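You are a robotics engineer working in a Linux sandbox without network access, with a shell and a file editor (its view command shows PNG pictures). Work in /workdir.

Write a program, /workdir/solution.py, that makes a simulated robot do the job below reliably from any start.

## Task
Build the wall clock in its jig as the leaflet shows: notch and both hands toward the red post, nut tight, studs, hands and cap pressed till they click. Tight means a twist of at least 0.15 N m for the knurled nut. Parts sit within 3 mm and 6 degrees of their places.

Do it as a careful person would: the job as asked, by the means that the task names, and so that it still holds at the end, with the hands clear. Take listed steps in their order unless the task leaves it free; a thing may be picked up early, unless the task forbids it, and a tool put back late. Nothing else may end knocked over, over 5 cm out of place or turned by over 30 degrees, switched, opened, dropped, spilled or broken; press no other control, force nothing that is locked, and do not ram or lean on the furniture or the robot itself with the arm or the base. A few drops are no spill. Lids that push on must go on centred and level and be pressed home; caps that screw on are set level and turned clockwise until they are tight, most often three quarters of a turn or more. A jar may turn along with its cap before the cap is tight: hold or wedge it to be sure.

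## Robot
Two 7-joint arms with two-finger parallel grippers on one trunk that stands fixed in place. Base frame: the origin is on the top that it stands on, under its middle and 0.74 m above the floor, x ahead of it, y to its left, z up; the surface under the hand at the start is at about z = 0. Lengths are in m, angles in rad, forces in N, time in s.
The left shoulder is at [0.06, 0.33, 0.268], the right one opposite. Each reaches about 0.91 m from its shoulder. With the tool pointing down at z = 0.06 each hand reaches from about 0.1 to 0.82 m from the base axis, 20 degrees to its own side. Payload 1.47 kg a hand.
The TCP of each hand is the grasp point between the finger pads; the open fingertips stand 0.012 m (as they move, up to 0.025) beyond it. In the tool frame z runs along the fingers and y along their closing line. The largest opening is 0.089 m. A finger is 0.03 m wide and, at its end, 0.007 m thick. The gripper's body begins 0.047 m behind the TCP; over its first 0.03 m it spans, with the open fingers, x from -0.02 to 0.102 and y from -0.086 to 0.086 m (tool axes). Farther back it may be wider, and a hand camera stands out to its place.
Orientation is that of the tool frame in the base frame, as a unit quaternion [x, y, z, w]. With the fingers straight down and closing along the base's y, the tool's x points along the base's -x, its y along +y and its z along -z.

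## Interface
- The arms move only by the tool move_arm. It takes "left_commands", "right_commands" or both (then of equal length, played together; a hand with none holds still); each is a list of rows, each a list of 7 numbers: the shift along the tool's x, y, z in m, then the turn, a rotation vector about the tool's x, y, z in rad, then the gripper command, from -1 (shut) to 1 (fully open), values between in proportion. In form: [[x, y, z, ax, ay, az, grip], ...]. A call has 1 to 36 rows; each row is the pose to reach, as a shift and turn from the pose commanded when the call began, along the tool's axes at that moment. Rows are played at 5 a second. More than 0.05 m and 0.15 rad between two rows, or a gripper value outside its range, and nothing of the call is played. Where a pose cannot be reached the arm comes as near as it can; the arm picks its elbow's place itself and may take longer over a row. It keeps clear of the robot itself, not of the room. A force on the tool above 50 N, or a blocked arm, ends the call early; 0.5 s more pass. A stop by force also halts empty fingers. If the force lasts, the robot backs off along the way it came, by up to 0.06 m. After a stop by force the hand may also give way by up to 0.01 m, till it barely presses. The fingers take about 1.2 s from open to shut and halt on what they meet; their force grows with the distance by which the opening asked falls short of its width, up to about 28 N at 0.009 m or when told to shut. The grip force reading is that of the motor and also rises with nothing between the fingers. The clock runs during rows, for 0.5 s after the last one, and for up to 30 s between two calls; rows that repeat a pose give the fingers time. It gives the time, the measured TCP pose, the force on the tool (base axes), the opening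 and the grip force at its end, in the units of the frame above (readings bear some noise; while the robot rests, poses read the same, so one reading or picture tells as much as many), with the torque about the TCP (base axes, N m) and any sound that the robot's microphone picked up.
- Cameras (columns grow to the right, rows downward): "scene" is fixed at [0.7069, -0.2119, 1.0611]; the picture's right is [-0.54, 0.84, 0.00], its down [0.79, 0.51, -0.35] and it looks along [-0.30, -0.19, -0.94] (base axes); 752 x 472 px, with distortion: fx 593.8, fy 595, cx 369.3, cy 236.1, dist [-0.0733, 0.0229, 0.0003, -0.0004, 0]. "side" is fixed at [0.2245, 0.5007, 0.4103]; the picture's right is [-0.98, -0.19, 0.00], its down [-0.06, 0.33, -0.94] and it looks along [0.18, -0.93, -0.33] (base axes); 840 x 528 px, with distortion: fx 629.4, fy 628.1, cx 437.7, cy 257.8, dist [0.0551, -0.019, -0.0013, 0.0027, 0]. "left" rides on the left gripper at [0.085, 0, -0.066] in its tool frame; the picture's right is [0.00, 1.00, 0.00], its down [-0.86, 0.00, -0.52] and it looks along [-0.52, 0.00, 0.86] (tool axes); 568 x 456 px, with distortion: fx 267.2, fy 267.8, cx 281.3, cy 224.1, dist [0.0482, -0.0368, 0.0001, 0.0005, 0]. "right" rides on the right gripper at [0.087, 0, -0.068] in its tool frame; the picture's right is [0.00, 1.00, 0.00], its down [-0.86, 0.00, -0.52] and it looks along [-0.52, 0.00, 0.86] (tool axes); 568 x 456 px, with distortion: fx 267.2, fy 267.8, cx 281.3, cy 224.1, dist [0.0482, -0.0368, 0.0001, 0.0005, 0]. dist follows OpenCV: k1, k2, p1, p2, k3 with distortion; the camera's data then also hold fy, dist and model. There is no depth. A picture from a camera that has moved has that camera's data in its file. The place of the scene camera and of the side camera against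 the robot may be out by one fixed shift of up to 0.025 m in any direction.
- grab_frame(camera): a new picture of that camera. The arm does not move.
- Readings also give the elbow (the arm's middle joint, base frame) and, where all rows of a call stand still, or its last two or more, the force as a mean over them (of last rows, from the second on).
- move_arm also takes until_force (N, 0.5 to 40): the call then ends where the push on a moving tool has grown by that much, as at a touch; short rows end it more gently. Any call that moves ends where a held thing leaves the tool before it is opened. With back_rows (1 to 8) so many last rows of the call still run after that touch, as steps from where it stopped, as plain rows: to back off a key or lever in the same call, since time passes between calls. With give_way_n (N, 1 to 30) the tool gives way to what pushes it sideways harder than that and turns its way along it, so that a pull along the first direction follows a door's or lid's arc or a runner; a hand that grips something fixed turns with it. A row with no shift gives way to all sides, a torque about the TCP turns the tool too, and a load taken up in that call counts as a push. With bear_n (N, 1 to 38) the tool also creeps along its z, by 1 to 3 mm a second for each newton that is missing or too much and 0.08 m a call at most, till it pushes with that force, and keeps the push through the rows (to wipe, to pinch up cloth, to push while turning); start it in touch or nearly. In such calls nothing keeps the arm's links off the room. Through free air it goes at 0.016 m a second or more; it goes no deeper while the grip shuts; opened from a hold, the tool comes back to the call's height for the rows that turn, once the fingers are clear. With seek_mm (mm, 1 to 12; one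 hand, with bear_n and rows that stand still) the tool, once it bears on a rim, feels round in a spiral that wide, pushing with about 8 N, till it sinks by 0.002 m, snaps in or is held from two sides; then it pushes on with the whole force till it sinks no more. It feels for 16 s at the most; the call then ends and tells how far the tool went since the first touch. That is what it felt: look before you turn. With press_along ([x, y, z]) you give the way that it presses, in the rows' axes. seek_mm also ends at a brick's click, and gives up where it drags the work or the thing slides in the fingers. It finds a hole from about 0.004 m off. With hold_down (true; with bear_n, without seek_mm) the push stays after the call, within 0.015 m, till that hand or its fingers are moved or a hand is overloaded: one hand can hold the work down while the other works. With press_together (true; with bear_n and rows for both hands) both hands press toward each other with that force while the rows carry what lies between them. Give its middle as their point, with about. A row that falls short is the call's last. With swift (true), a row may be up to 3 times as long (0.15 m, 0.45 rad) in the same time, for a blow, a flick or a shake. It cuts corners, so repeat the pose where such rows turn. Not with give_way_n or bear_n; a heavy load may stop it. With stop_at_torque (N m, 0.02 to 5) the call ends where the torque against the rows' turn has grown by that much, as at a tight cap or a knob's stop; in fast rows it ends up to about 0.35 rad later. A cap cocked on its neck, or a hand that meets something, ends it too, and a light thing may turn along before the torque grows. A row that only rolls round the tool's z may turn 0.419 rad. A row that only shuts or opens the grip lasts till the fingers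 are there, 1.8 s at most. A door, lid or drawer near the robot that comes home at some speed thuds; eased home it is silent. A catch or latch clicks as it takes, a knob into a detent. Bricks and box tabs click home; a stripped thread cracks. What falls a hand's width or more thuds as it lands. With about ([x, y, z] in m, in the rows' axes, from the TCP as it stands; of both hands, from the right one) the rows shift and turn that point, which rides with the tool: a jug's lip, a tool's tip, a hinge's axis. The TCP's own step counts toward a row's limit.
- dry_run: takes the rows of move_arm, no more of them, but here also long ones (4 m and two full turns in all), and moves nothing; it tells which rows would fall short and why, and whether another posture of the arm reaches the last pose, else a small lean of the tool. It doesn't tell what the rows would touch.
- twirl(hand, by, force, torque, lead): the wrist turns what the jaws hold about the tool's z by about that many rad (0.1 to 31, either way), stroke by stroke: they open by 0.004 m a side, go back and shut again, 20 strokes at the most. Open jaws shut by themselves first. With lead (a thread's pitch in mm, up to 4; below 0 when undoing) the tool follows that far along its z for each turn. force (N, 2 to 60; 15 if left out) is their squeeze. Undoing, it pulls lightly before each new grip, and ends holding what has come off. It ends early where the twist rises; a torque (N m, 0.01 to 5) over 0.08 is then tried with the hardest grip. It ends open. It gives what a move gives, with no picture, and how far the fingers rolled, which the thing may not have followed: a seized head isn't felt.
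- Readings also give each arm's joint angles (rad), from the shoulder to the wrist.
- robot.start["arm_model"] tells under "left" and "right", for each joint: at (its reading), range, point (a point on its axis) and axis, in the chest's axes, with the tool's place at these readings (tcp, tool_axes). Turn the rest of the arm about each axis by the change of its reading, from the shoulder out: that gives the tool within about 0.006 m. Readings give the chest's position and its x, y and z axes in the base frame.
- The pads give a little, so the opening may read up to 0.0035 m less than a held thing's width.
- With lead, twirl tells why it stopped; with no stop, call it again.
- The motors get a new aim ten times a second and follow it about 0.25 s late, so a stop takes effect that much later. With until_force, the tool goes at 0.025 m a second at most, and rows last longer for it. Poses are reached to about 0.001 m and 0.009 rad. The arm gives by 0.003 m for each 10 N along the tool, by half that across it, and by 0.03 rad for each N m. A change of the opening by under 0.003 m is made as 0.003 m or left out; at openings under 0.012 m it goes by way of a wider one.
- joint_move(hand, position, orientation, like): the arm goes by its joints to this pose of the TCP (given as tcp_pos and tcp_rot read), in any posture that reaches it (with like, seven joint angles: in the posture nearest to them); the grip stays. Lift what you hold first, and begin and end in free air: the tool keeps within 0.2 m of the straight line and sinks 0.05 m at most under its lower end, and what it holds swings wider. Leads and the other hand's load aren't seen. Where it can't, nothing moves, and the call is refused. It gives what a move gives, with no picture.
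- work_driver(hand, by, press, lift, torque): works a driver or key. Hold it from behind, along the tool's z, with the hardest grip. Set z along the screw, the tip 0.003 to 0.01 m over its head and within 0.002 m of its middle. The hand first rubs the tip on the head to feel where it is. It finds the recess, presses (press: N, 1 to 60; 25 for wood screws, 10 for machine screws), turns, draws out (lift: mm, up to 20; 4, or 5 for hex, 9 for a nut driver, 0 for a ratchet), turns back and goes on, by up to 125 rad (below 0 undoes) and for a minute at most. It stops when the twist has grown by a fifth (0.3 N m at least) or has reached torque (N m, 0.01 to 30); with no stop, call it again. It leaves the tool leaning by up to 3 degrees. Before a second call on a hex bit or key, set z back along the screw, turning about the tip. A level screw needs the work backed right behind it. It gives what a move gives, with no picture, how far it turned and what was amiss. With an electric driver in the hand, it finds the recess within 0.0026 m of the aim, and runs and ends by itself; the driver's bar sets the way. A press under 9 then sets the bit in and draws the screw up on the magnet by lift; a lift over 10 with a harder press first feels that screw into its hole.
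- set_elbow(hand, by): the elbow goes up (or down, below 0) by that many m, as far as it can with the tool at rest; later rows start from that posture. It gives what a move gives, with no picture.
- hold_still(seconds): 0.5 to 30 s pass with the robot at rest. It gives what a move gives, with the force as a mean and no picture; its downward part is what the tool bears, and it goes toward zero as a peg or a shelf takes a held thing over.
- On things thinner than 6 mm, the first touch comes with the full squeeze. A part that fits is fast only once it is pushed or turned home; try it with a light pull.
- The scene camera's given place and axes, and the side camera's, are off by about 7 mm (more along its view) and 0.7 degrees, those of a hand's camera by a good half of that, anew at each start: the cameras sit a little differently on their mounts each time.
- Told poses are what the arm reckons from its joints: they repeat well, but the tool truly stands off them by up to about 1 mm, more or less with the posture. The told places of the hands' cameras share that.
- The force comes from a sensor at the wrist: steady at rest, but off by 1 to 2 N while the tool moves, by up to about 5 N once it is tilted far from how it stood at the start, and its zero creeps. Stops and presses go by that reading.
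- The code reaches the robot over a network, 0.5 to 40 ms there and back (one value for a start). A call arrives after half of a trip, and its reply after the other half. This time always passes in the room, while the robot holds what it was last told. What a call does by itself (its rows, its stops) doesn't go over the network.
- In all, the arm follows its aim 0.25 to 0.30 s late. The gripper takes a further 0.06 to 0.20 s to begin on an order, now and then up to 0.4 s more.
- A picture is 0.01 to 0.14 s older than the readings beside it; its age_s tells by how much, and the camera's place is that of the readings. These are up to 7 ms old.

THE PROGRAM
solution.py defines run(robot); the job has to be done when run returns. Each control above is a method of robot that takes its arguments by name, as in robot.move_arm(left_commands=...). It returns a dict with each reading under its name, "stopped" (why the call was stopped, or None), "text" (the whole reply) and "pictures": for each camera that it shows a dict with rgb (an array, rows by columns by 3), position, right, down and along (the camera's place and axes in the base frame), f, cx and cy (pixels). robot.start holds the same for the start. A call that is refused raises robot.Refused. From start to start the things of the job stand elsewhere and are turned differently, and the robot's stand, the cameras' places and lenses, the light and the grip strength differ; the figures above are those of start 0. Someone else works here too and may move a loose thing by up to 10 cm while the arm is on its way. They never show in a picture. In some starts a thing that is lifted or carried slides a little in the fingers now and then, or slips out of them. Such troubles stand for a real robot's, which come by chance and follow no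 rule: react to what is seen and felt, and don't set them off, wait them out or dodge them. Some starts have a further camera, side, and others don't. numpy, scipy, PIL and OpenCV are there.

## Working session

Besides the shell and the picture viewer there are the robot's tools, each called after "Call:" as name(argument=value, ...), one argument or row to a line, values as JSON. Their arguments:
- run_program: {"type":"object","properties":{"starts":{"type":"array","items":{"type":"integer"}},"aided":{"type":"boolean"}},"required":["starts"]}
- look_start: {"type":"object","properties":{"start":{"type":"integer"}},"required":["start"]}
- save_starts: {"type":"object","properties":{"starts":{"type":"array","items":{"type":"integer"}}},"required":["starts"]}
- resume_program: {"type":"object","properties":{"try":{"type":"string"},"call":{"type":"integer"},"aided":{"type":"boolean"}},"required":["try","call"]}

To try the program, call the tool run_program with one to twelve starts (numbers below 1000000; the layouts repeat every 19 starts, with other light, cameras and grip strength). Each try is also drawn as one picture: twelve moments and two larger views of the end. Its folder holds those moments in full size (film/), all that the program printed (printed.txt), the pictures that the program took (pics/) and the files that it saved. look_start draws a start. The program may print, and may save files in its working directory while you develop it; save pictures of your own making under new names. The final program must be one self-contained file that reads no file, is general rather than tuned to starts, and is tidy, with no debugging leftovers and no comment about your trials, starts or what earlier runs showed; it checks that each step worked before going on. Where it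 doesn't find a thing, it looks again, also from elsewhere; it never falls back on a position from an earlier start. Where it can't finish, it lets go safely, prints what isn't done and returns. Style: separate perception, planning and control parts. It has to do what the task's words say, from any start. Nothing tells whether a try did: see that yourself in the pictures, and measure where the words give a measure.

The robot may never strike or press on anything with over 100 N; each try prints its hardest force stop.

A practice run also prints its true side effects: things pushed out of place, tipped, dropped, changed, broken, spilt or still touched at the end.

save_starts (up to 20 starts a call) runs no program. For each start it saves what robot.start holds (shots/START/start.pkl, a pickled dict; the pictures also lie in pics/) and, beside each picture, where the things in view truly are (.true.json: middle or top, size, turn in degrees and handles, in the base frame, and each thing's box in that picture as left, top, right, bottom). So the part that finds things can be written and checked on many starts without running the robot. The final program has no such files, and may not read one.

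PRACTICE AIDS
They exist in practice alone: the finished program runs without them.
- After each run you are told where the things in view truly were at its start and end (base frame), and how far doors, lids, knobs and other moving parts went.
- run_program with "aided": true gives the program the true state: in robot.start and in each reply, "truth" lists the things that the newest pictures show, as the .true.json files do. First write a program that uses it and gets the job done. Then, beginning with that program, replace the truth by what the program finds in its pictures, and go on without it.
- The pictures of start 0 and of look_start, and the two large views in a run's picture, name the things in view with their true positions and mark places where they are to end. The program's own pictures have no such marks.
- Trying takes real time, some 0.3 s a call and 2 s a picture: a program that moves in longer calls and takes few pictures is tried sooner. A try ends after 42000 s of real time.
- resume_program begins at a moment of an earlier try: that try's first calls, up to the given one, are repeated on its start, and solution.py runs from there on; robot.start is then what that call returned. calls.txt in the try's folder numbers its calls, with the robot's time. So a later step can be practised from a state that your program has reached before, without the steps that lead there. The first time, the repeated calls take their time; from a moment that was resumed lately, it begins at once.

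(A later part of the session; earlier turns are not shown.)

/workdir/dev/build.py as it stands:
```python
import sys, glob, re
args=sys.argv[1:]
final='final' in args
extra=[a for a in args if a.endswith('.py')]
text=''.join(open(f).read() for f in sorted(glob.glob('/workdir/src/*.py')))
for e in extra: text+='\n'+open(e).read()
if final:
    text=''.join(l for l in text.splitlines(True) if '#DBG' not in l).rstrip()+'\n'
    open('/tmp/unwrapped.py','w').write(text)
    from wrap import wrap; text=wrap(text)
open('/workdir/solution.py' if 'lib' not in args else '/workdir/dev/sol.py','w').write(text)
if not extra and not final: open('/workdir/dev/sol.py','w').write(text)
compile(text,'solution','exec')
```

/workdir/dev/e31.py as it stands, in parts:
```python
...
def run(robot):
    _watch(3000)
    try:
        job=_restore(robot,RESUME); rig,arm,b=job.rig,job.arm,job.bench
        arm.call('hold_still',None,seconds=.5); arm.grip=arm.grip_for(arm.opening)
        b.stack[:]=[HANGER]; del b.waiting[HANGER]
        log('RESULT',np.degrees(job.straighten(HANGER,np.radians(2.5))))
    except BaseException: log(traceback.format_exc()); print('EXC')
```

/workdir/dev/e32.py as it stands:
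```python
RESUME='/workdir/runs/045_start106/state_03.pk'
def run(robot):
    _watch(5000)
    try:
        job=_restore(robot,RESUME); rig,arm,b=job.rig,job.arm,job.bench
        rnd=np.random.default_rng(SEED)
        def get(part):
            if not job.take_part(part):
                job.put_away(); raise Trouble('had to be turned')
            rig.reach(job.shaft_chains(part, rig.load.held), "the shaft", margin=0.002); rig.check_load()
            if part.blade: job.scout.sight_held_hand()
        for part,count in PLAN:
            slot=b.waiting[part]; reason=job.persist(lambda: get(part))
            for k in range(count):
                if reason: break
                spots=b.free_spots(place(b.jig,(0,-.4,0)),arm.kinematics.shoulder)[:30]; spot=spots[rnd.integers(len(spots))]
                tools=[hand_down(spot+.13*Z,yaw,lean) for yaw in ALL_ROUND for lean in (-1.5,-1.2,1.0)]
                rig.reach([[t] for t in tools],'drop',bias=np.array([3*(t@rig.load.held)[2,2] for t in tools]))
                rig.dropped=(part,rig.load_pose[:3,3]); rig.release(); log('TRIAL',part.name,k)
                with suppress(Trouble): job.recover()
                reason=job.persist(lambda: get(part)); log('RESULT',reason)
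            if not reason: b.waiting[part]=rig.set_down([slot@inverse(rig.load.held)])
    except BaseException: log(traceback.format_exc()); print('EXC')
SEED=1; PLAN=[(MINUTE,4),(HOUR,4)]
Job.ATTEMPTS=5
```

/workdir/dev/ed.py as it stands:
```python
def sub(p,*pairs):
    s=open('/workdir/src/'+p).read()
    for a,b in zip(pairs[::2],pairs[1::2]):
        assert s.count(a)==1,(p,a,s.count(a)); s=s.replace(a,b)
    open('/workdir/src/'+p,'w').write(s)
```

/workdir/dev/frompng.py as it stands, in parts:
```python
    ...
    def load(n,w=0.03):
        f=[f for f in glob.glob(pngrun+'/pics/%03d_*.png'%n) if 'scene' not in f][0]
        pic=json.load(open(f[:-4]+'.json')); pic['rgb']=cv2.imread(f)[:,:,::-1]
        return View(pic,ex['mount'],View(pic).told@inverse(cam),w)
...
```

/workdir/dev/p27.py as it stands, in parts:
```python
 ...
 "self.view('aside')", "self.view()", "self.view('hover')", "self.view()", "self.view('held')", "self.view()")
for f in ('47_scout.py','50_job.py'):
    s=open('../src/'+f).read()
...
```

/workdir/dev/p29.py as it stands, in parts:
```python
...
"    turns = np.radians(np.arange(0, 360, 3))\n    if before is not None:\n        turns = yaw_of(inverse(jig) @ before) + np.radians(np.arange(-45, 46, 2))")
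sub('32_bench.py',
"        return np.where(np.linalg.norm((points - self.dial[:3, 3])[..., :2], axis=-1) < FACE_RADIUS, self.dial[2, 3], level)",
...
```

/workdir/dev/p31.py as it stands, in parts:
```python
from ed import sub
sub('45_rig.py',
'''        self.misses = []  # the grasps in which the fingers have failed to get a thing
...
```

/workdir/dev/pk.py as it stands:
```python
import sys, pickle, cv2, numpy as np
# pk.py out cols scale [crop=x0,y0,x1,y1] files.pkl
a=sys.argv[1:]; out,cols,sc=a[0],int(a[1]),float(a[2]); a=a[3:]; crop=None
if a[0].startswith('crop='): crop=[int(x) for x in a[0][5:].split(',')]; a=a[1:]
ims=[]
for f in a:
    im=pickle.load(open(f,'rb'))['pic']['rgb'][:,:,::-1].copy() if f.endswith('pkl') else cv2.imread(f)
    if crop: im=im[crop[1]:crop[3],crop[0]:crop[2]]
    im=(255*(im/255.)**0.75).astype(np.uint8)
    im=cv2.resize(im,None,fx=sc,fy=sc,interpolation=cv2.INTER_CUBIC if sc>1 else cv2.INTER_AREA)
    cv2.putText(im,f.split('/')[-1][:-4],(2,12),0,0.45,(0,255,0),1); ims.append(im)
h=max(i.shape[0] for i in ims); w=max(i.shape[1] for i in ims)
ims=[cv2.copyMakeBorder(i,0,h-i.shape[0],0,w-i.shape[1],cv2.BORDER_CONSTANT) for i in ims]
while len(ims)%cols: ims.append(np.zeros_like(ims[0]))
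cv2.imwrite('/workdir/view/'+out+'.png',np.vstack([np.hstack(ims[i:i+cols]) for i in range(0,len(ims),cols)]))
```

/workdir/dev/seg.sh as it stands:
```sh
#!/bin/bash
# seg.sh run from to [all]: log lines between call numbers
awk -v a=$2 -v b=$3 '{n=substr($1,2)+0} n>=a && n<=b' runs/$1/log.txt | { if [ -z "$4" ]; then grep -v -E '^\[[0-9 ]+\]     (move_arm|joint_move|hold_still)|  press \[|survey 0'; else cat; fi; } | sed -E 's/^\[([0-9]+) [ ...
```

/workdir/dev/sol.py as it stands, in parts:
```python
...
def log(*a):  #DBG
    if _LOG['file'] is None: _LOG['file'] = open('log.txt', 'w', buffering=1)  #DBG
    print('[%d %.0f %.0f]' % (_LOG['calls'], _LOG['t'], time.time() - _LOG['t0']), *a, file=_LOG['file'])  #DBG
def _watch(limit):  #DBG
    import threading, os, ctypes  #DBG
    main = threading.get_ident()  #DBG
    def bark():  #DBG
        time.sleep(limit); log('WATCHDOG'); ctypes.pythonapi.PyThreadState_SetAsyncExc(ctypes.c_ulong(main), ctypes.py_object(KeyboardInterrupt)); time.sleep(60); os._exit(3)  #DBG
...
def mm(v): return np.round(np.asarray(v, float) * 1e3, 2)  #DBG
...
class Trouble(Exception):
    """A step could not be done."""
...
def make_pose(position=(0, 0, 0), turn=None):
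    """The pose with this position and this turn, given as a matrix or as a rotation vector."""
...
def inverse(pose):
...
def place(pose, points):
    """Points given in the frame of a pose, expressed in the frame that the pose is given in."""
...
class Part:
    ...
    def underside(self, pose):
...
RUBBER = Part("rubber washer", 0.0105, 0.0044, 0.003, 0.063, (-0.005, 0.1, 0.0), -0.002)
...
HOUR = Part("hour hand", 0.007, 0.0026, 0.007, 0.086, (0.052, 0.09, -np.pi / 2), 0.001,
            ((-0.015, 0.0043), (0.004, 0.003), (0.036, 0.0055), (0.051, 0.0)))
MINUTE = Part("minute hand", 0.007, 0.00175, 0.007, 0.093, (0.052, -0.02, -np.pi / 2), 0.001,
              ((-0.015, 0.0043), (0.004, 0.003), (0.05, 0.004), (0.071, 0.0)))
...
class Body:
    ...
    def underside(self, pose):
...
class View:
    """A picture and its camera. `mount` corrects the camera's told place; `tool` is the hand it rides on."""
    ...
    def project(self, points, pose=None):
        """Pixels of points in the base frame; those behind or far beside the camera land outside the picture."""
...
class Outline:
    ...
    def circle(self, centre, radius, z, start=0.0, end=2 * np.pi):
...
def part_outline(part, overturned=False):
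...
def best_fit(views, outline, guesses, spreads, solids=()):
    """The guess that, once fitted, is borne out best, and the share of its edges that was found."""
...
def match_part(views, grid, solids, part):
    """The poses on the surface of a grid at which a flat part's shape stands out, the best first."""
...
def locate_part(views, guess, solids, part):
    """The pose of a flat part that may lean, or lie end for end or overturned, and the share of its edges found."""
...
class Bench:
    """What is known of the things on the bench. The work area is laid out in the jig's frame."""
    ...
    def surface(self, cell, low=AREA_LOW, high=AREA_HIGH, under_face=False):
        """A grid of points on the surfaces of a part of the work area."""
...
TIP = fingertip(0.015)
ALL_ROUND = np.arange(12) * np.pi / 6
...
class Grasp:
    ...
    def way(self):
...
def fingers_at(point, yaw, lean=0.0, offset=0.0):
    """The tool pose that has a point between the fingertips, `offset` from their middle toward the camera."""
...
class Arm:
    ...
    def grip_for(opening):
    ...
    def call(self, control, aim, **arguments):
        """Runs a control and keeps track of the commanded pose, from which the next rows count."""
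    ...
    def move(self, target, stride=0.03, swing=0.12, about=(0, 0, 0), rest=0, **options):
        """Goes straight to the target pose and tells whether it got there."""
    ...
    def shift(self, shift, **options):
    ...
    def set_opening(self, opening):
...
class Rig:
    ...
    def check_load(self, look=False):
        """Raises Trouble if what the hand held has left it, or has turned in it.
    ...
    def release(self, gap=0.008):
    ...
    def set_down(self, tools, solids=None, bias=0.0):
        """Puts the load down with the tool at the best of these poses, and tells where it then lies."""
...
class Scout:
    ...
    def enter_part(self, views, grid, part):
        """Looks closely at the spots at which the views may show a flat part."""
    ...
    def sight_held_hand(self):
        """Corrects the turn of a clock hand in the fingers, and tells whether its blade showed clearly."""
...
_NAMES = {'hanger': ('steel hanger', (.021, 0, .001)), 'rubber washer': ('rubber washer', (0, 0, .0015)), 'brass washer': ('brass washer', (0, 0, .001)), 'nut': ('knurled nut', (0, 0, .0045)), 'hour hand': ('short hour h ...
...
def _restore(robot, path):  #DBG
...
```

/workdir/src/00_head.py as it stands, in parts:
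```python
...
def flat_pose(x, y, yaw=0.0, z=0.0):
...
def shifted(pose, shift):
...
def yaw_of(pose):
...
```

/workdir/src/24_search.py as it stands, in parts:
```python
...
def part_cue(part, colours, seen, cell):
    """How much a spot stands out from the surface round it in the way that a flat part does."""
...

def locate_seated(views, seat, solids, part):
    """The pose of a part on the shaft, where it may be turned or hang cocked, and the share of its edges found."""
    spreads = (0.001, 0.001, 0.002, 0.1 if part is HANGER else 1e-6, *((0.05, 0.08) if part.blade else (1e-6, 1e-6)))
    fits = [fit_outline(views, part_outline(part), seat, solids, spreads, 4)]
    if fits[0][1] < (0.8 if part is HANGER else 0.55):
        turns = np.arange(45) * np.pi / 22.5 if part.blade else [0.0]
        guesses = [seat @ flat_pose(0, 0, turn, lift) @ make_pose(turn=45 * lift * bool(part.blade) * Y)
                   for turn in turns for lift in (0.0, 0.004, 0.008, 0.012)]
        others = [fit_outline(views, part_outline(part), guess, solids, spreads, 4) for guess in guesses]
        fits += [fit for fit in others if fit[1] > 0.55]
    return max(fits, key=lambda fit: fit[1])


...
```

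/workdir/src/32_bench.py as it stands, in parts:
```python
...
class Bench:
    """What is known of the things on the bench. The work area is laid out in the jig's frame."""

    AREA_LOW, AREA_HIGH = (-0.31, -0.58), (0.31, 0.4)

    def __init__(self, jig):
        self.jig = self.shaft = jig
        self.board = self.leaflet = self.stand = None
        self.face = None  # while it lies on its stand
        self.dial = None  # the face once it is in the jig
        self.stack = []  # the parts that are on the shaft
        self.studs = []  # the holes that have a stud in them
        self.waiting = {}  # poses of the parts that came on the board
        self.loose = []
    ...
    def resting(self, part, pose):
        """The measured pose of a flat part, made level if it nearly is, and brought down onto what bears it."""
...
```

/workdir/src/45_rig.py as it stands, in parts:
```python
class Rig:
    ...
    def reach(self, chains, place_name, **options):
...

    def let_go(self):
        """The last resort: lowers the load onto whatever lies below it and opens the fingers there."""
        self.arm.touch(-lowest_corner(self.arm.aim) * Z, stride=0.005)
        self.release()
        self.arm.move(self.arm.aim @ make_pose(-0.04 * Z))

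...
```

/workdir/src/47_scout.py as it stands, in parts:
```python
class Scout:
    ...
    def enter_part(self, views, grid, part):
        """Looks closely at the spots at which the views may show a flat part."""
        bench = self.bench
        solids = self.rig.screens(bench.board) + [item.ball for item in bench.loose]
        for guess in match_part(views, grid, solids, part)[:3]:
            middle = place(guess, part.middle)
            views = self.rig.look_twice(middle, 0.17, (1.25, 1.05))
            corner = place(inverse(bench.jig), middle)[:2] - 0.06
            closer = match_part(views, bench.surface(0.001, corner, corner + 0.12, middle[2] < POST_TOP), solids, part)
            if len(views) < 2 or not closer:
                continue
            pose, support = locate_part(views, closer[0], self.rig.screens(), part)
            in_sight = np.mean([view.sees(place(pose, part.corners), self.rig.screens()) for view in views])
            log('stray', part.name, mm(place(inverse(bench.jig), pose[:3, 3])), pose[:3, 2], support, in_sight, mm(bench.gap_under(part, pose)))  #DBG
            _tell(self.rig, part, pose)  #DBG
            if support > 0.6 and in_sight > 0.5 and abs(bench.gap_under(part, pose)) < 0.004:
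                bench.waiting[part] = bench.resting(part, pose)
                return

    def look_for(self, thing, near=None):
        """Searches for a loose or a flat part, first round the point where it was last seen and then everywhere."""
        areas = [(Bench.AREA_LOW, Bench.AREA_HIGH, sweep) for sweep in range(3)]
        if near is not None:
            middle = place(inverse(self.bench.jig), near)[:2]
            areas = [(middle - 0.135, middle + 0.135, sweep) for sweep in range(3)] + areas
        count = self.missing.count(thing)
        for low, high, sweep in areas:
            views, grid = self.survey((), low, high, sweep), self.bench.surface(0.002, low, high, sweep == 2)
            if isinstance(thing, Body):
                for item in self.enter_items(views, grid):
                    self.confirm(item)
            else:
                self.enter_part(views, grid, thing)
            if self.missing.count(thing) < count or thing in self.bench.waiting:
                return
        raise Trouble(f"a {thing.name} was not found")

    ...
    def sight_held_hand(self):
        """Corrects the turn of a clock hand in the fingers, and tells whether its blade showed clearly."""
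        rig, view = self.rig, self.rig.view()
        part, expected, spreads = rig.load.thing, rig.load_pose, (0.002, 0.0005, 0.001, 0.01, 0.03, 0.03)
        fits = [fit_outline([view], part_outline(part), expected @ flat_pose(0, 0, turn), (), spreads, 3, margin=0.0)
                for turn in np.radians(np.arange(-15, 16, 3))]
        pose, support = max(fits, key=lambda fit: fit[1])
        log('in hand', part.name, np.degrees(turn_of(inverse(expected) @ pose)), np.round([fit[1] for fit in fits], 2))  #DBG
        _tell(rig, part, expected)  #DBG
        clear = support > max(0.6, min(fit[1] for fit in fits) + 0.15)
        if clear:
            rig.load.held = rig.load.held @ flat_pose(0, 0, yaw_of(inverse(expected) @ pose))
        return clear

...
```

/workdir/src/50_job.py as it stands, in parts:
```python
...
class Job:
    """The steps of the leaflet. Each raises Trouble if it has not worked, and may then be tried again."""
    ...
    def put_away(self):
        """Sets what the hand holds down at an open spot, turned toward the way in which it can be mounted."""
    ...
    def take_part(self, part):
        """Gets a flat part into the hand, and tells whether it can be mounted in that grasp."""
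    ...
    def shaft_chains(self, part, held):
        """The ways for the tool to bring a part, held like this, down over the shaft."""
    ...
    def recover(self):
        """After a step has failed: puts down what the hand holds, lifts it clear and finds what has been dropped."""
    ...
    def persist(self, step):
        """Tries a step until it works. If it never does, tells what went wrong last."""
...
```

```bash
cd /workdir/dev && grep -n "def best_fit" -A10 ../src/2*.py | cut -d- -f3-; cat > t80.py <<'EOF'
import sol,pickle,glob,time,re
from sol import *
r='/workdir/runs/052_start106'
L=open(r+'/log.txt').read().split('\n')
for i,l in enumerate(L):
    if 'stray' not in l: continue
    part=HOUR if 'hour' in l else MINUTE
    n=int(l[1:].split()[0]); fs=[f for f in sorted(glob.glob(r+'/*enter_part.pkl')) if int(f.split('/')[-1][:4])<=n][-2:]
    ds=[pickle.load(open(f,'rb')) for f in fs]
    vs=[View(d['pic'],d['mount'],d['tool'],d['w']) for d in ds]; b=Bench(ds[0]['jig'])
    t=[t for t in ds[1]['truth'] if part.name in t['name']][0]
    corner=place(inverse(b.jig),t['centre'])[:2]-.06
    g=match_part(vs,b.surface(.001,corner,corner+.12),[],part)[0]
    out=[]
    for side in (1,-1):
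      for over in (False,True):
        trial=g@make_pose(part.radius*Z,0.06*Y)@make_pose(turn=side*np.pi/2*X)@make_pose(-.002*Z)
        p,s=best_fit(vs,part_outline(part,over),[trial],(.004,.004,.004,.05,.1,.1),[]); out.append((round(s,2),round(float(mm(part.underside(p))),1)))
    print(n,part.name,t['tilt'],round(locate_part(vs,g,[],part)[1],2),out)
EOF
python3 build.py lib; python3 t80.py; cd ..; python3 dev/pk.py a 2 2.5 crop=180,80,400,250 $(ls runs/052_start106/093*enter_part.pkl)
```

```text
../src/24_search.py:84:def best_fit(views, outline, guesses, spreads, solids=()):
    """The guess that, once fitted, is borne out best, and the share of its edges that was found."""
    fits = [fit_outline(views, outline, guess, solids, spreads, reach=12, reaches=(6, 4, 2.5)) for guess in guesses]
    pose = max(fits, key=lambda fit: fit[1])[0]
    return fit_outline(views, outline, pose, solids, spreads)


def find_leaflet(views, jig, solids):
    guesses = search(views, LEAFLET_MARKS, (0.1, -0.3), (0.4, 0.3), np.radians(np.arange(-30, 31, 2)), jig, count=4)
    foot = Outline(0.006).line((0, -LEAFLET_HALF_WIDTH, 0.003), (0, LEAFLET_HALF_WIDTH, 0.003))
    pose, support = best_fit(views, foot, [pose for _, pose in guesses], (0.02, 1e-6, 1e-6, 1e-6, 1e-6, 0.1), solids)
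117 minute hand 0 0.95 [(0.58, -25.6), (0.55, -2.9), (0.16, 23.6), (0.31, 28.3)]
169 minute hand 0 0.96 [(0.48, -6.3), (0.46, -9.9), (0.58, -30.4), (0.52, -31.8)]
221 minute hand 0 0.97 [(0.63, -5.0), (0.63, -4.3), (0.65, -17.5), (0.4, 44.0)]
273 minute hand 175 0.9 [(0.61, 0.6), (0.41, -3.2), (0.73, -5.0), (0.52, -19.4)]
885 hour hand 0 0.97 [(0.41, -39.7), (0.46, -39.9), (0.48, -9.1), (0.45, -16.7)]
938 hour hand 90 0.39 [(0.6, -12.3), (0.74, -2.5), (0.45, -12.5), (0.73, -2.0)]
955 hour hand 90 0.49 [(0.64, 3.1), (0.57, -1.0), (0.59, 1.8), (0.58, -0.6)]
969 hour hand 90 0.38 [(0.62, -9.9), (0.68, -4.3), (0.42, -17.4), (0.68, -3.1)]
1013 hour hand 90 0.44 [(0.67, -6.3), (0.69, -3.1), (0.38, -15.9), (0.68, -1.7)]
1065 hour hand 90 0.42 [(0.59, -5.7), (0.66, -4.6), (0.48, 4.2), (0.67, -3.1)]
1114 hour hand 90 0.38 [(0.85, -15.8), (0.46, -1.4), (0.39, -31.0), (0.5, -3.7)]
1161 hour hand 90 0.5 [(0.7, -6.0), (0.75, 9.9), (0.61, -0.4), (0.57, -1.7)]
1211 hour hand 90 0.47 [(0.55, -8.3), (0.68, -5.1), (0.57, -22.9), (0.68, -4.3)]
1260 hour hand 90 0.43 [(0.77, 1.1), (0.56, 1.4), (0.37, -31.9), (0.44, -1.2)]
1309 hour hand 90 0.53 [(0.57, -0.0), (0.9, 2.0), (0.61, -1.0), (0.89, 5.4)]
1359 hour hand 90 0.43 [(0.66, -14.2), (0.68, -5.0), (0.47, 0.6), (0.68, -3.7)]
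1408 hour hand 90 0.44 [(0.73, -3.6), (0.59, 0.0), (0.35, -33.3), (0.58, -1.3)]
1456 hour hand 90 0.51 [(0.65, -4.8), (0.8, 7.3), (0.52, 3.6), (0.55, -1.4)]
1508 hour hand 90 0.45 [(0.63, -8.0), (0.67, -2.9), (0.39, -1.7), (0.67, -1.6)]
1557 hour hand 90 0.43 [(0.77, 0.3), (0.53, -1.6), (0.37, -35.9), (0.55, 2.4)]
1605 hour hand 90 0.47 [(0.69, 0.3), (0.55, -2.7), (0.5, 3.8), (0.55, -2.5)]
1655 hour hand 90 0.47 [(0.57, -5.0), (0.66, -3.3), (0.6, -0.2), (0.66, -2.1)]
1704 hour hand 90 0.43 [(0.79, -2.0), (0.58, 1.9), (0.36, -32.2), (0.58, -2.1)]
1752 hour hand 90 0.52 [(0.67, 0.3), (0.71, 10.1), (0.51, 4.3), (0.58, -1.4)]
1801 hour hand 90 0.46 [(0.59, -11.8), (0.7, -2.4), (0.54, -0.8), (0.7, -1.1)]
1850 hour hand 90 0.44 [(0.77, -3.7), (0.58, -0.4), (0.52, -26.8), (0.58, -0.2)]
```

View /workdir/view/a.png

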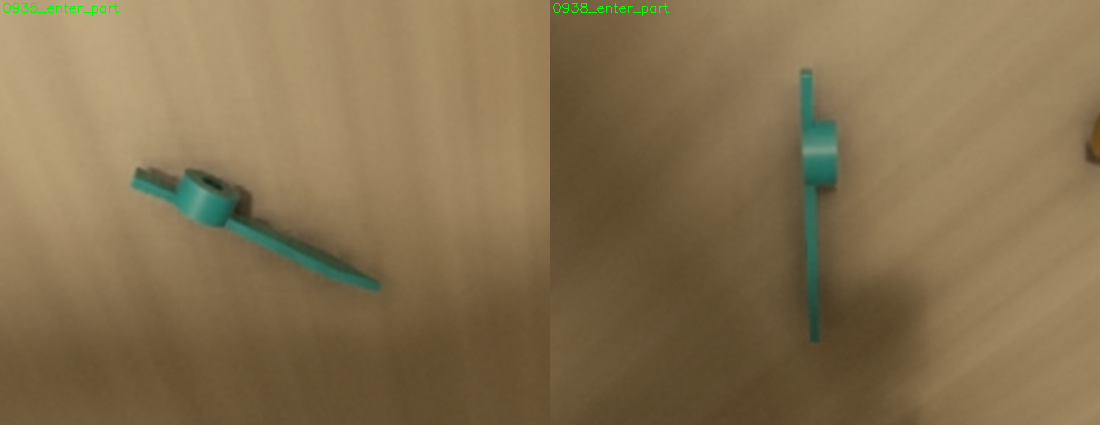

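```bash
cd /workdir && grep -n "def part_cue" -A16 src/2*.py | cut -d- -f3-; grep -n "def cue_map" -A16 src/2*.py | cut -d- -f3-; grep -n "^def \|^class \|    def " src/22_silhouettes.py | cut -c1-150; grep -n "^import\|^from" src/00_head.py; grep -n "    def project" -A8 src/20_perception.py; grep -n "^def sample" -A8 src/*.py | cut -d- -f3-
```

```text
src/24_search.py:163:def part_cue(part, colours, seen, cell):
    """How much a spot stands out from the surface round it in the way that a flat part does."""
    filled = np.where(seen[..., None], colours, np.median(colours[seen], 0) if seen.any() else 0)
    ground = cv2.medianBlur(filled.astype(np.uint8), round(0.05 / cell) | 1)
    red, green, blue = np.moveaxis(np.log((colours + 10) / (ground + 10.0)), -1, 0)
    odd = np.max([np.hypot(red - green, blue - green) / 0.25 - 0.3, green / 0.3 - 0.6, -green / 0.5 - 1.6], 0)
    redness = np.log((colours[..., 0] + 10) / (colours[..., 1] + 10))
    own = {HANGER: (0.45 - np.abs(redness)) / 0.15, RUBBER: -green / 0.5 - 0.5,
           BRASS: (yellowness(colours) - 0.3) / 0.15, HOUR: -redness / 0.4 - 0.3, MINUTE: redness / 0.35 - 1.7}[part]
    return np.clip(np.minimum(odd, own), 0, 1)


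def cue_map(views, grid, cue, solids):
    """A cue at the points of a square grid, averaged over the views that see them."""
    cell = np.linalg.norm((grid[1, 0] - grid[0, 0])[:2])
    coarse = grid[1::3, 1::3]
    total, count = np.zeros((2, *grid.shape[:2]))
src/24_search.py:175:def cue_map(views, grid, cue, solids):
    """A cue at the points of a square grid, averaged over the views that see them."""
    cell = np.linalg.norm((grid[1, 0] - grid[0, 0])[:2])
    coarse = grid[1::3, 1::3]
    total, count = np.zeros((2, *grid.shape[:2]))
    for view in views:
        seen = view.sees(coarse, solids, 0.004, 0.002) & (np.linalg.norm(coarse - view.eye, axis=-1) < 0.5)
        seen = cv2.resize(seen.astype("f"), grid.shape[1::-1]) > 0.99
        weight = seen / np.linalg.norm(grid - view.eye, axis=-1) ** 2
        total += weight * cue(sample(view.image, view.project(grid)), seen, cell)
        count += weight
    return total / (count + 2)


def peaks(strength, least):
    """The places of the peaks of a map, the highest first."""
    places = np.argwhere((strength == ndimage.maximum_filter(strength, 11)) & (strength > least))
8:def yellowness(image):
13:class Patch:
16:    def __init__(self, view, body, centre, solids):
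42:    def depth_in(self, body, pose):
51:    def errors(self, body, pose, softness):
54:    def mismatch(self, body, pose):
62:def fit_body(patches, body, guess, spreads=(0.004, 0.004, 0.004, 0.4, 0.4), steps=(2.5, 1.5, 1.0, 1.0, 1.0)):
69:    def pose_for(trial):
74:        def errors(trial):
84:def axis_pose(body, middle, axis):
91:def rest_poses(body, centre, level, propped=False):
106:def fit_cap(views, guess, solids):
124:def hole_sign(views, pose):
137:def locate_cap(views, centre, level, solids):
153:def locate_body(views, body, centre, level, solids, before=None):
168:    def best(guesses):
190:def relocate_item(views, item, solids):
6:import copy
7:import itertools
8:from contextlib import suppress
9:from dataclasses import dataclass, replace
10:from functools import cached_property, partial
12:import cv2
13:import numpy as np
14:from scipy import ndimage
15:from scipy.spatial.transform import Rotation
16:import pickle, time, traceback  #DBG
34:    def project(self, points, pose=None):
35-        """Pixels of points in the base frame; those behind or far beside the camera land outside the picture."""
36-        pose = self.pose if pose is None else pose
37-        local = (np.asarray(points, float) - pose[:3, 3]) @ pose[:3, :3]
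38-        depth = np.maximum(local[..., 2], np.hypot(local[..., 0], local[..., 1]) / 1.7 + 1e-9)
39-        x, y = local[..., 0] / depth, local[..., 1] / depth
40-        k1, k2, p1, p2, k3 = self.distortion
41-        square = x * x + y * y
42-        capped = np.minimum(square, 1.9)
--
168:    def projected(self, pose, camera=None):
169-        pixels = self.view.project(place(pose, self.points), camera)
170-        along = self.view.project(place(pose, self.points + 1e-4 * self.directions), camera) - pixels + 1e-9
171-        return pixels, unit(along[:, ::-1] * (1, -1))
172-
173-    def best_shift(self, pose, reach):
174-        """The shift in the picture, of at most `reach` pixels, at which the edges match best, and that match."""
175-        pixels, normals = self.projected(pose)
176-        steps = np.arange(-reach, reach + 0.1, 1.0 if reach < 12 else 1.5)
src/20_perception.py:87:def sample(image, pixels):
    """Interpolated values of an image at pixels of any shape; 0 outside."""
    flat = np.asarray(pixels, np.float32).reshape(-1, 2)
    padding = ((0, -len(flat) % 512), (0, 0))
    padded = np.pad(flat, padding).reshape(-1, 512, 2) if len(flat) else np.zeros((1, 1, 2), "f")
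    values = cv2.remap(image, padded, None, cv2.INTER_LINEAR, borderMode=cv2.BORDER_CONSTANT)
    return values.reshape(-1, *image.shape[2:])[:len(flat)].reshape(*np.shape(pixels)[:-1], *image.shape[2:])
```

```bash
cd /workdir/dev && cat > p36.py <<'EOF'
from ed import sub
sub('00_head.py','from scipy import ndimage\n','from scipy import ndimage, optimize\n')
sub('24_search.py',
'''def locate_seated(views, seat, solids, part):
''','''def locate_standing(views, guess, part):
    """The pose of a flat part that stands on its rim, and how well its shape then covers the patches of its colour."""
    middle, masks = place(guess, part.middle), []
    for view in views:
        nearby = cv2.circle(np.zeros(view.image.shape[:2]), view.project(middle).astype(int).tolist(), 90, 1, -1)
        masks.append(nearby * part_cue(part, view.image, np.ones(nearby.shape, bool), 0.001))

    def overlap(pose):
        shapes = np.zeros(np.shape(masks), np.uint8)
        for (view, shape), corners in itertools.product(zip(views, shapes), np.split(part.corners, [24])[:1 + bool(part.blade)]):
            cv2.fillConvexPoly(shape, cv2.convexHull(np.round(view.project(place(pose, corners))).astype(np.int32)), 1)
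        return np.mean([2 * mask[shape > 0].sum() / (mask.sum() + shape.sum() + 1) for mask, shape in zip(masks, shapes)])

    def pose_for(trial, side):
        upright = make_pose((-part.middle[0], 0, part.radius), 0.05 * Y) @ make_pose(turn=side * np.pi / 2 * X)
        return guess @ flat_pose(part.middle[0], 0) @ flat_pose(*trial) @ upright

    simplex = np.r_[np.zeros((1, 3)), np.diag((0.004, 0.003, 0.1))]
    poses = [pose_for(optimize.fmin(lambda trial: -overlap(pose_for(trial, side)), np.zeros(3), maxfun=120, disp=False,
                                    initial_simplex=simplex + turn * Z), side)
             for side in (1, -1) for turn in ((0, np.pi) if part.blade else np.arange(3) * np.pi / 3)]
    log('standing', np.round([overlap(pose) for pose in poses], 2))  #DBG
    pose = max(poses, key=overlap)
    return pose, overlap(pose)


def locate_seated(views, seat, solids, part):
''')
sub('45_rig.py',
'''    def let_go(self):
''','''    def topple(self, part, pose):
        """Tips a flat part that stands on its rim over onto its underside, with the shut fingers."""
        top = pose[:3, 3] + 0.4 * part.radius * Z
        ways = [[fingers_at(top + behind * pose[:3, 2], yaw_of(pose) + turn) for behind in (0.023, 0.001)] for turn in (0, np.pi)]
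        self.arm.set_opening(0)
        start, end = ways[self.reach([[shifted(way[0], 0.04 * Z), *way] for way in ways], f"the {part.name}", margin=0.001)]
        self.arm.move(start, until_force=4)
        self.arm.move(end, stride=0.002, until_force=4)
        self.arm.shift(0.04 * Z)

    def let_go(self):
''')
sub('47_scout.py',
'''                bench.waiting[part] = bench.resting(part, pose)
                return
''','''                bench.waiting[part] = bench.resting(part, pose)
                return
            if part in (RUBBER, HOUR, MINUTE):
                pose, overlap = locate_standing(views, closer[0], part)
                if overlap > 0.7:
                    self.rig.topple(part, pose)
                    return
''',
'''        """Looks closely at the spots at which the views may show a flat part."""
''','''        """Looks closely at the spots at which the views may show a flat part; one that stands on its rim is tipped over."""
''',
'''        areas = [(Bench.AREA_LOW, Bench.AREA_HIGH, sweep) for sweep in range(3)]
        if near is not None:
            middle = place(inverse(self.bench.jig), near)[:2]
            areas = [(middle - 0.135, middle + 0.135, sweep) for sweep in range(3)] + areas
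        count = self.missing.count(thing)
        for low, high, sweep in areas:
''','''        areas = [(Bench.AREA_LOW, Bench.AREA_HIGH, sweep) for sweep in range(3)] + [(*strip, 0) for strip in Bench.OUTSKIRTS]
        if near is not None:
            middle = place(inverse(self.bench.jig), near)[:2]
            areas = [(middle - 0.135, middle + 0.135, sweep) for sweep in range(3)] + areas
        count = self.missing.count(thing)
        for low, high, sweep in areas:
''')
sub('32_bench.py',
'''    AREA_LOW, AREA_HIGH = (-0.31, -0.58), (0.31, 0.4)
''','''    AREA_LOW, AREA_HIGH = (-0.31, -0.58), (0.31, 0.4)
    OUTSKIRTS = [((0.23, -0.62), (0.48, 0.4)), ((-0.33, -0.9), (0.48, -0.52))]  # where a dropped part may roll to
''')
EOF
python3 p36.py; python3 build.py lib; python3 - <<'EOF'
s=open('t80.py').read()
s=s[:s.index('    out=[]')]+'''    t0=time.time(); p,o=locate_standing(vs,g,part)
    print(n,part.name,t['tilt'],round(o,2),p[:3,2].round(2),mm(place(p,sol._NAMES[part.name][1])-t['centre']).round(),round(time.time()-t0,1))
'''
open('t80.py','w').write(s)
EOF
python3 t80.py; grep standing log.txt | tail -21 | cut -d' ' -f4- | head -8
```

```text
117 minute hand 0 0.74 [-0.5   0.87  0.  ] [-1.  0.  2.] 0.4
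169 minute hand 0 0.75 [ 0.59 -0.81  0.  ] [-0. -2.  2.] 0.3
221 minute hand 0 0.82 [-0.47  0.88  0.  ] [-1.  0.  2.] 0.4
273 minute hand 175 0.83 [ 0.85 -0.52  0.  ] [ 3. -3.  4.] 0.4
885 hour hand 0 0.73 [ 0.56 -0.83  0.  ] [ 1. -1.  2.] 0.4
938 hour hand 90 0.84 [1.   0.06 0.  ] [ 1. -1.  0.] 0.4
955 hour hand 90 0.8 [1.   0.06 0.  ] [1. 0. 0.] 0.4
969 hour hand 90 0.82 [1.   0.06 0.  ] [ 1. -2.  0.] 0.4
1013 hour hand 90 0.82 [1.   0.06 0.  ] [-0. -1.  0.] 0.4
1065 hour hand 90 0.82 [1.   0.05 0.  ] [ 0. -1.  0.] 0.4
1114 hour hand 90 0.81 [1.   0.07 0.  ] [-0. -0.  0.] 0.4
1161 hour hand 90 0.79 [1.   0.06 0.  ] [ 1. -0.  0.] 0.4
1211 hour hand 90 0.83 [1.   0.06 0.  ] [ 0. -1.  0.] 0.4
1260 hour hand 90 0.82 [1.   0.07 0.  ] [ 0. -1.  0.] 0.4
1309 hour hand 90 0.8 [1.   0.06 0.  ] [2. 0. 0.] 0.4
1359 hour hand 90 0.83 [1.   0.07 0.  ] [ 0. -0.  0.] 0.3
1408 hour hand 90 0.82 [1.   0.06 0.  ] [ 0. -0.  0.] 0.4
1456 hour hand 90 0.8 [1.   0.06 0.  ] [ 1. -0.  0.] 0.4
1508 hour hand 90 0.82 [1.   0.07 0.  ] [ 0. -1.  0.] 0.4
1557 hour hand 90 0.82 [1.   0.06 0.  ] [ 0. -1.  0.] 0.4
1605 hour hand 90 0.79 [1.   0.07 0.  ] [ 1. -0.  0.] 0.4
1655 hour hand 90 0.83 [1.   0.06 0.  ] [ 0. -1.  0.] 0.4
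1704 hour hand 90 0.82 [1.   0.07 0.  ] [-0.  0.  0.] 0.4
1752 hour hand 90 0.78 [1.   0.06 0.  ] [ 1. -0.  0.] 0.4
1801 hour hand 90 0.83 [1.   0.06 0.  ] [ 0. -1.  0.] 0.3
1850 hour hand 90 0.82 [1.   0.06 0.  ] [ 0. -0.  0.] 0.3
standing [0.64 0.68 0.65 0.84]
standing [0.67 0.63 0.8  0.63]
standing [0.67 0.7  0.67 0.82]
standing [0.68 0.71 0.67 0.82]
standing [0.67 0.7  0.67 0.82]
standing [0.69 0.72 0.69 0.81]
standing [0.67 0.62 0.79 0.62]
standing [0.67 0.71 0.67 0.83]
```

```bash
cd /workdir/dev && cat > e33.py <<'EOF'
RESUME='/workdir/runs/045_start106/state_03.pk'
def run(robot):
    _watch(4000)
    try:
        job=_restore(robot,RESUME); rig,arm,b=job.rig,job.arm,job.bench
        arm.call('hold_still',None,seconds=.5); arm.grip=arm.grip_for(arm.opening)
        def get(part):
            if not job.take_part(part):
                job.put_away(); raise Trouble('had to be turned')
            rig.reach(job.shaft_chains(part, rig.load.held), "the shaft", margin=0.002); rig.check_load()
            if part.blade: job.scout.sight_held_hand()
        slots={p:b.waiting.pop(p) for p in (HOUR,MINUTE)}
        rig.dropped=(HOUR,arm.pose[:3,3])
        for part in (HOUR,MINUTE):
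            log('TRIAL',part.name)
            with suppress(Trouble): job.recover()
            reason=job.persist(lambda: get(part)); log('RESULT',reason)
            if not reason: b.waiting[part]=rig.set_down([slots[part]@inverse(rig.load.held)])
    except BaseException: log(traceback.format_exc()); print('EXC')
Job.ATTEMPTS=5
EOF
cd ..; python3 dev/build.py dev/e33.py
```

```text
(no output)
```

Call:
resume_program(
  try="052_start106",
  call=911,
  aided=true,
)

```text
start 106: the program ran to its end; ended at 1423 s after 148 calls; force stops 0; side effects: none; picture: runs/053_start106/film.png
truly, at the start (base frame, m): steel hanger middle [0.139, 0.2, 0.023], turned 131.0 degrees; rubber washer middle [0.278, 0.319, 0.024], turned -139.0 degrees; poured clock face middle [0.587, 0.592, 0.043], turned -113.0 degrees; brass washer middle [0.239, 0.285, 0.023], turned -139.0 degrees; knurled nut middle [0.566, 0.334, 0.005], turned -67.0 degrees; hour stud middle [0.036, 0.135, 0.006], turned -98.0 degrees; hour stud middle [0.32, 0.063, 0.006], turned 173.0 degrees; hour stud middle [0.482, 0.204, 0.006], turned -30.0 degrees; hour stud middle [0.384, 0.212, 0.006], turned 172.0 degrees; short hour hand middle [0.295, 0.259, 0.026], turned 131.0 degrees; long minute hand middle [0.204, 0.18, 0.026], turned 131.0 degrees; white cap middle [0.288, 0.479, 0.006], turned 161.0 degrees; leaflet middle [0.574, 0.118, 0.133], turned -136.0 degrees; clock movement middle [0.428, 0.393, 0.075], turned -135.0 degrees; parts board middle [0.206, 0.25, 0.011], turned -139.0 degrees
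truly, at the end (base frame, m): steel hanger middle [0.139, 0.2, 0.023], turned 131.0 degrees; rubber washer middle [0.278, 0.319, 0.024], turned -139.0 degrees; poured clock face middle [0.587, 0.592, 0.043], turned -113.0 degrees; brass washer middle [0.239, 0.285, 0.023], turned -139.0 degrees; knurled nut middle [0.566, 0.334, 0.005], turned -67.0 degrees; hour stud middle [0.036, 0.135, 0.006], turned -98.0 degrees; hour stud middle [0.32, 0.063, 0.006], turned 173.0 degrees; hour stud middle [0.482, 0.204, 0.006], turned -30.0 degrees; hour stud middle [0.384, 0.212, 0.006], turned 172.0 degrees; short hour hand middle [0.295, 0.261, 0.026], turned 129.0 degrees; long minute hand middle [0.204, 0.18, 0.026], turned 131.0 degrees; white cap middle [0.288, 0.479, 0.006], turned 161.0 degrees; parts board middle [0.206, 0.25, 0.011], turned -139.0 degrees; clock movement middle [0.428, 0.393, 0.075], turned -135.0 degrees; leaflet middle [0.574, 0.118, 0.133], turned -136.0 degrees
```

```bash
cd /workdir; W=150 bash dev/seg.sh 053_start106 0 9000 | grep -E "TRIAL|RESULT|RAISED|stray| part |Error|standing|in hand" | awk '!/stray|standing/{print; n=0} /stray|standing/{if(n++<3)print}' | head -50
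```

```text
60 TRIAL hour hand
87 stray hour hand [ 27.59 -506.75 1.11] [0.000 0.028 0.999] 0.978 0.85 0.21
96 part hour hand [0.09 0.08 0.85] -0.195 0.819 lean 34.377 cost 1.704 0.116
108 in hand hour hand [ -0.530 -0.218 -13.569] [0.98 0.7 0.51 0.5 0.39 0.46 0.44 0.5 0.5 0.5 0.49]
108 RESULT None
122 TRIAL minute hand
172 stray minute hand [ 94.59 -515.88 0.9 ] [0.007 0.017 0.999] 0.944 0.9 0.73
181 part minute hand [0.14 0.2 1.56] 0.335 0.964 lean 0.0 cost 2.449e-16 0.203
193 in hand minute hand [-0.148 0.320 -0.688] [0.68 0.63 0.57 0.5 0.93 0.93 0.93 0.53 0.54 0.56 0.63]
193 RESULT None
```

```bash
cd /workdir/dev && python3 - <<'EOF'
from ed import sub
sub('47_scout.py','np.radians(np.arange(-15, 16, 3))]','np.radians(np.arange(-30, 31, 3))]')
s=open('e32.py').read()
a=s.index("                tools=[hand_down"); b=s.index("                rig.dropped=")
s=s[:a]+'''                opts=[(h,yaw,roll) for h in (.02,.03,.045,.06) for yaw in ALL_ROUND for roll in (-1.2,-.9,.9,1.2)]
                tools=[fingers_at(spot+h*Z,yaw)@make_pose(TIP*Z,roll*X)@make_pose(-TIP*Z) for h,yaw,roll in opts]
                k_=rig.reach([[t] for t in tools],'drop',bias=np.array([60*h-4*abs(roll) for h,yaw,roll in opts])+rnd.random(len(opts))); log('TRIAL opt',opts[k_])
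'''+s[b:]
s=s.replace("SEED=1; PLAN=[(MINUTE,4),(HOUR,4)]","SEED=2; PLAN=[(HOUR,5),(RUBBER,4),(MINUTE,4)]").replace("Job.ATTEMPTS=5","Job.ATTEMPTS=3").replace('rig.release()','rig.release(.03)')
open('e34.py','w').write(s)
EOF
cd ..; python3 dev/build.py dev/e34.py; rm -rf runs/053_start106/*.pkl runs/053_start106/pics runs/036* runs/037*; df -h /workdir | tail -1
```

```text
/dev/vda        252G  5.0G   77G   7% /
```

Call:
resume_program(
  try="045_start106",
  call=59,
  aided=true,
)

```text
start 106: the program ran to its end; ended at 2201 s after 1624 calls; force stops 0; side effects: none; picture: runs/054_start106/film.png
truly, at the start (base frame, m): steel hanger middle [0.139, 0.2, 0.023], turned 131.0 degrees; rubber washer middle [0.278, 0.319, 0.024], turned -139.0 degrees; poured clock face middle [0.587, 0.592, 0.043], turned -113.0 degrees; brass washer middle [0.239, 0.285, 0.023], turned -139.0 degrees; knurled nut middle [0.566, 0.334, 0.005], turned -67.0 degrees; hour stud middle [0.036, 0.135, 0.006], turned -98.0 degrees; hour stud middle [0.32, 0.063, 0.006], turned 173.0 degrees; hour stud middle [0.482, 0.204, 0.006], turned -30.0 degrees; hour stud middle [0.384, 0.212, 0.006], turned 172.0 degrees; short hour hand middle [0.295, 0.259, 0.026], turned 131.0 degrees; long minute hand middle [0.204, 0.18, 0.026], turned 131.0 degrees; white cap middle [0.288, 0.479, 0.006], turned 161.0 degrees; leaflet middle [0.574, 0.118, 0.133], turned -136.0 degrees; clock movement middle [0.428, 0.393, 0.075], turned -135.0 degrees; parts board middle [0.206, 0.25, 0.011], turned -139.0 degrees
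truly, at the end (base frame, m): steel hanger middle [0.139, 0.2, 0.023], turned 131.0 degrees; rubber washer middle [0.427, 0.392, 0.063], turned 9.0 degrees; poured clock face middle [0.587, 0.592, 0.043], turned -113.0 degrees; brass washer middle [0.239, 0.285, 0.023], turned -139.0 degrees; knurled nut middle [0.566, 0.334, 0.005], turned -67.0 degrees; hour stud middle [0.036, 0.135, 0.006], turned -98.0 degrees; hour stud middle [0.32, 0.063, 0.006], turned 173.0 degrees; hour stud middle [0.482, 0.204, 0.006], turned -30.0 degrees; hour stud middle [0.384, 0.212, 0.006], turned 172.0 degrees; short hour hand middle [0.295, 0.259, 0.026], turned 130.0 degrees; long minute hand middle [0.204, 0.18, 0.026], turned 131.0 degrees; white cap middle [0.288, 0.479, 0.006], turned 161.0 degrees; parts board middle [0.206, 0.25, 0.011], turned -139.0 degrees; clock movement middle [0.428, 0.393, 0.075], turned -135.0 degrees; leaflet middle [0.574, 0.118, 0.133], turned -136.0 degrees
```

```bash
cd /workdir; W=130 bash dev/seg.sh 054_start106 0 9000 | grep -E "TRIAL [^o]|RESULT [^N]|RAISED|stray|Error|standing|in hand" | sed -E 's/(in hand.*\]) \[.*/\1/' | awk '!/stray|standing/{print; n=0} /stray|standing/{if(n++<3)print}' | head -70
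```

```text
79 in hand hour hand [ 0.075 0.887 -5.479]
83 TRIAL hour hand 0
109 stray hour hand [ 101.55 -339.31 1.25] [0.024 0.017 0.999] 0.946 1.0 -0.12
128 in hand hour hand [-0.196 1.627 -0.968]
131 TRIAL hour hand 1
157 stray hour hand [ 59.08 -346.52 0.7 ] [0.024 0.019 0.999] 0.954 1.0 0.07
176 in hand hour hand [-0.092 0.942 0.303]
179 TRIAL hour hand 2
205 stray hour hand [ 57.81 -333.35 1.6 ] [-0.012 -0.007 0.999] 0.946 1.0 0.92
225 in hand hour hand [-0.035 0.802 -0.041 ]
229 TRIAL hour hand 3
255 stray hour hand [ 172.47 -408.15 5.18] [0.319 0.218 0.922 ] 0.307 1.0 1.88
255 standing [0.67 0.8 0.67 0.7 ]
278 stray hour hand [ 140.15 -393.45 0.66] [-0.018 -0.018 0.999] 0.954 1.0 0.43
298 in hand hour hand [0.056 0.667 0.469 ]
301 TRIAL hour hand 4
327 stray hour hand [ 95.37 -458.6 0.91] [-0.001 -0.021 0.999] 0.954 1.0 -0.09
347 in hand hour hand [ 0.089 0.887 -4.795]
383 TRIAL rubber washer 0
409 stray rubber washer [ 73.58 -411.67 0.21] [-0.038 0.081 0.995] 0.837 1.0 -0.74
434 TRIAL rubber washer 1
594 stray rubber washer [26.79 10.78 21.03] [ 0.598 -0.195 0.777 ] 0.666 0.041 -17.45
594 standing [0.06 0.08 0.11 0.06 0.08 0.11]
653 stray rubber washer [-58.32 38.47 12.77] [-0.085 0.504 0.859] 0.360 0.708 -2.54
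680 RAISED a rubber washer was not found
744 stray rubber washer [-26.71 173.66 13.41] [0.236 0.602 0.762] 0.681 0.354 6.74
744 standing [0.16 0.17 0.15 0.16 0.17 0.15]
799 stray rubber washer [-33.61 156.3 -2.61] [0.600 0.506 0.618] 0.571 1.0 -10.76
882 RAISED a rubber washer was not found
946 stray rubber washer [-22.51 166.76 22.34] [0.289 0.608 0.738] 0.863 0.416 9.28
946 standing [0.16 0.17 0.15 0.16 0.17 0.15]
1016 stray rubber washer [-50.97 17.41 -13.29] [-0.352 0.001 0.935] 0.0 0.0 -17.0
1082 RAISED a rubber washer was not found
1147 stray rubber washer [-14.89 -48.06 6.18] [ 0.170 -0.211 0.962] 0.523 0.208 -4.8
1147 standing [0.01 0.01 0.02 0.02 0.01 0.01]
1197 stray rubber washer [-45.61 45.35 26.42] [-0.025 -0.216 0.976 ] 0.317 0.687 -2.68
1276 RAISED a rubber washer was not found
1276 RESULT a rubber washer was not found
1302 in hand minute hand [-0.133 0.082 -0.257]
1305 TRIAL minute hand 0
1331 stray minute hand [ 76.76 -417.34 0.93] [-0.024 -0.004 0.999] 0.948 1.0 0.74
1350 RAISED the minute hand slipped out of the fingers
1443 stray minute hand [ 76.16 -418.44 1.59] [-0.026 0.000 0.999] 0.928 1.0 1.4
1463 in hand minute hand [-0.113 0.470 0.073]
1466 TRIAL minute hand 1
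1492 stray minute hand [ 119.23 -382.13 0.34] [ 0.060 -0.024 0.997] 0.967 1.0 -3.99
1508 RAISED the fingers missed the minute hand
1555 stray minute hand [ 50.91 -435.21 1.3 ] [ 0.002 -0.006 1. ] 0.967 1.0 0.87
1555 RAISED the minute hand has moved
1576 in hand minute hand [-0.058 -0.452 -0.267]
1578 TRIAL minute hand 2
1604 stray minute hand [ 79.86 -335.42 0.71] [-0.028 -0.013 0.999] 0.970 1.0 -0.31
1623 in hand minute hand [-0.007 -0.202 0.458]
1626 TRIAL minute hand 3
1652 stray minute hand [ 61.31 -416.15 0.64] [-0.036 0.011 0.999] 0.974 1.0 0.23
1672 in hand minute hand [-0.112 -0.220 -0.022]
```

```bash
cd /workdir && python3 dev/build.py final && python3 dev/lint.py solution.py | grep -v WORD; python3 dev/build.py; rm -rf runs/052*/pics runs/054*/pics runs/054*/*.pkl; tar czf dev/src_p36.tgz src
```

```text
CANNOT 2210         """The straight ways to above a grasp from where the camera sees its part differently; the last is from above."""
CANNOT 2487         """Looks closely at the spots at which the views may show a flat part; one that stands on its rim is tipped over."""
```

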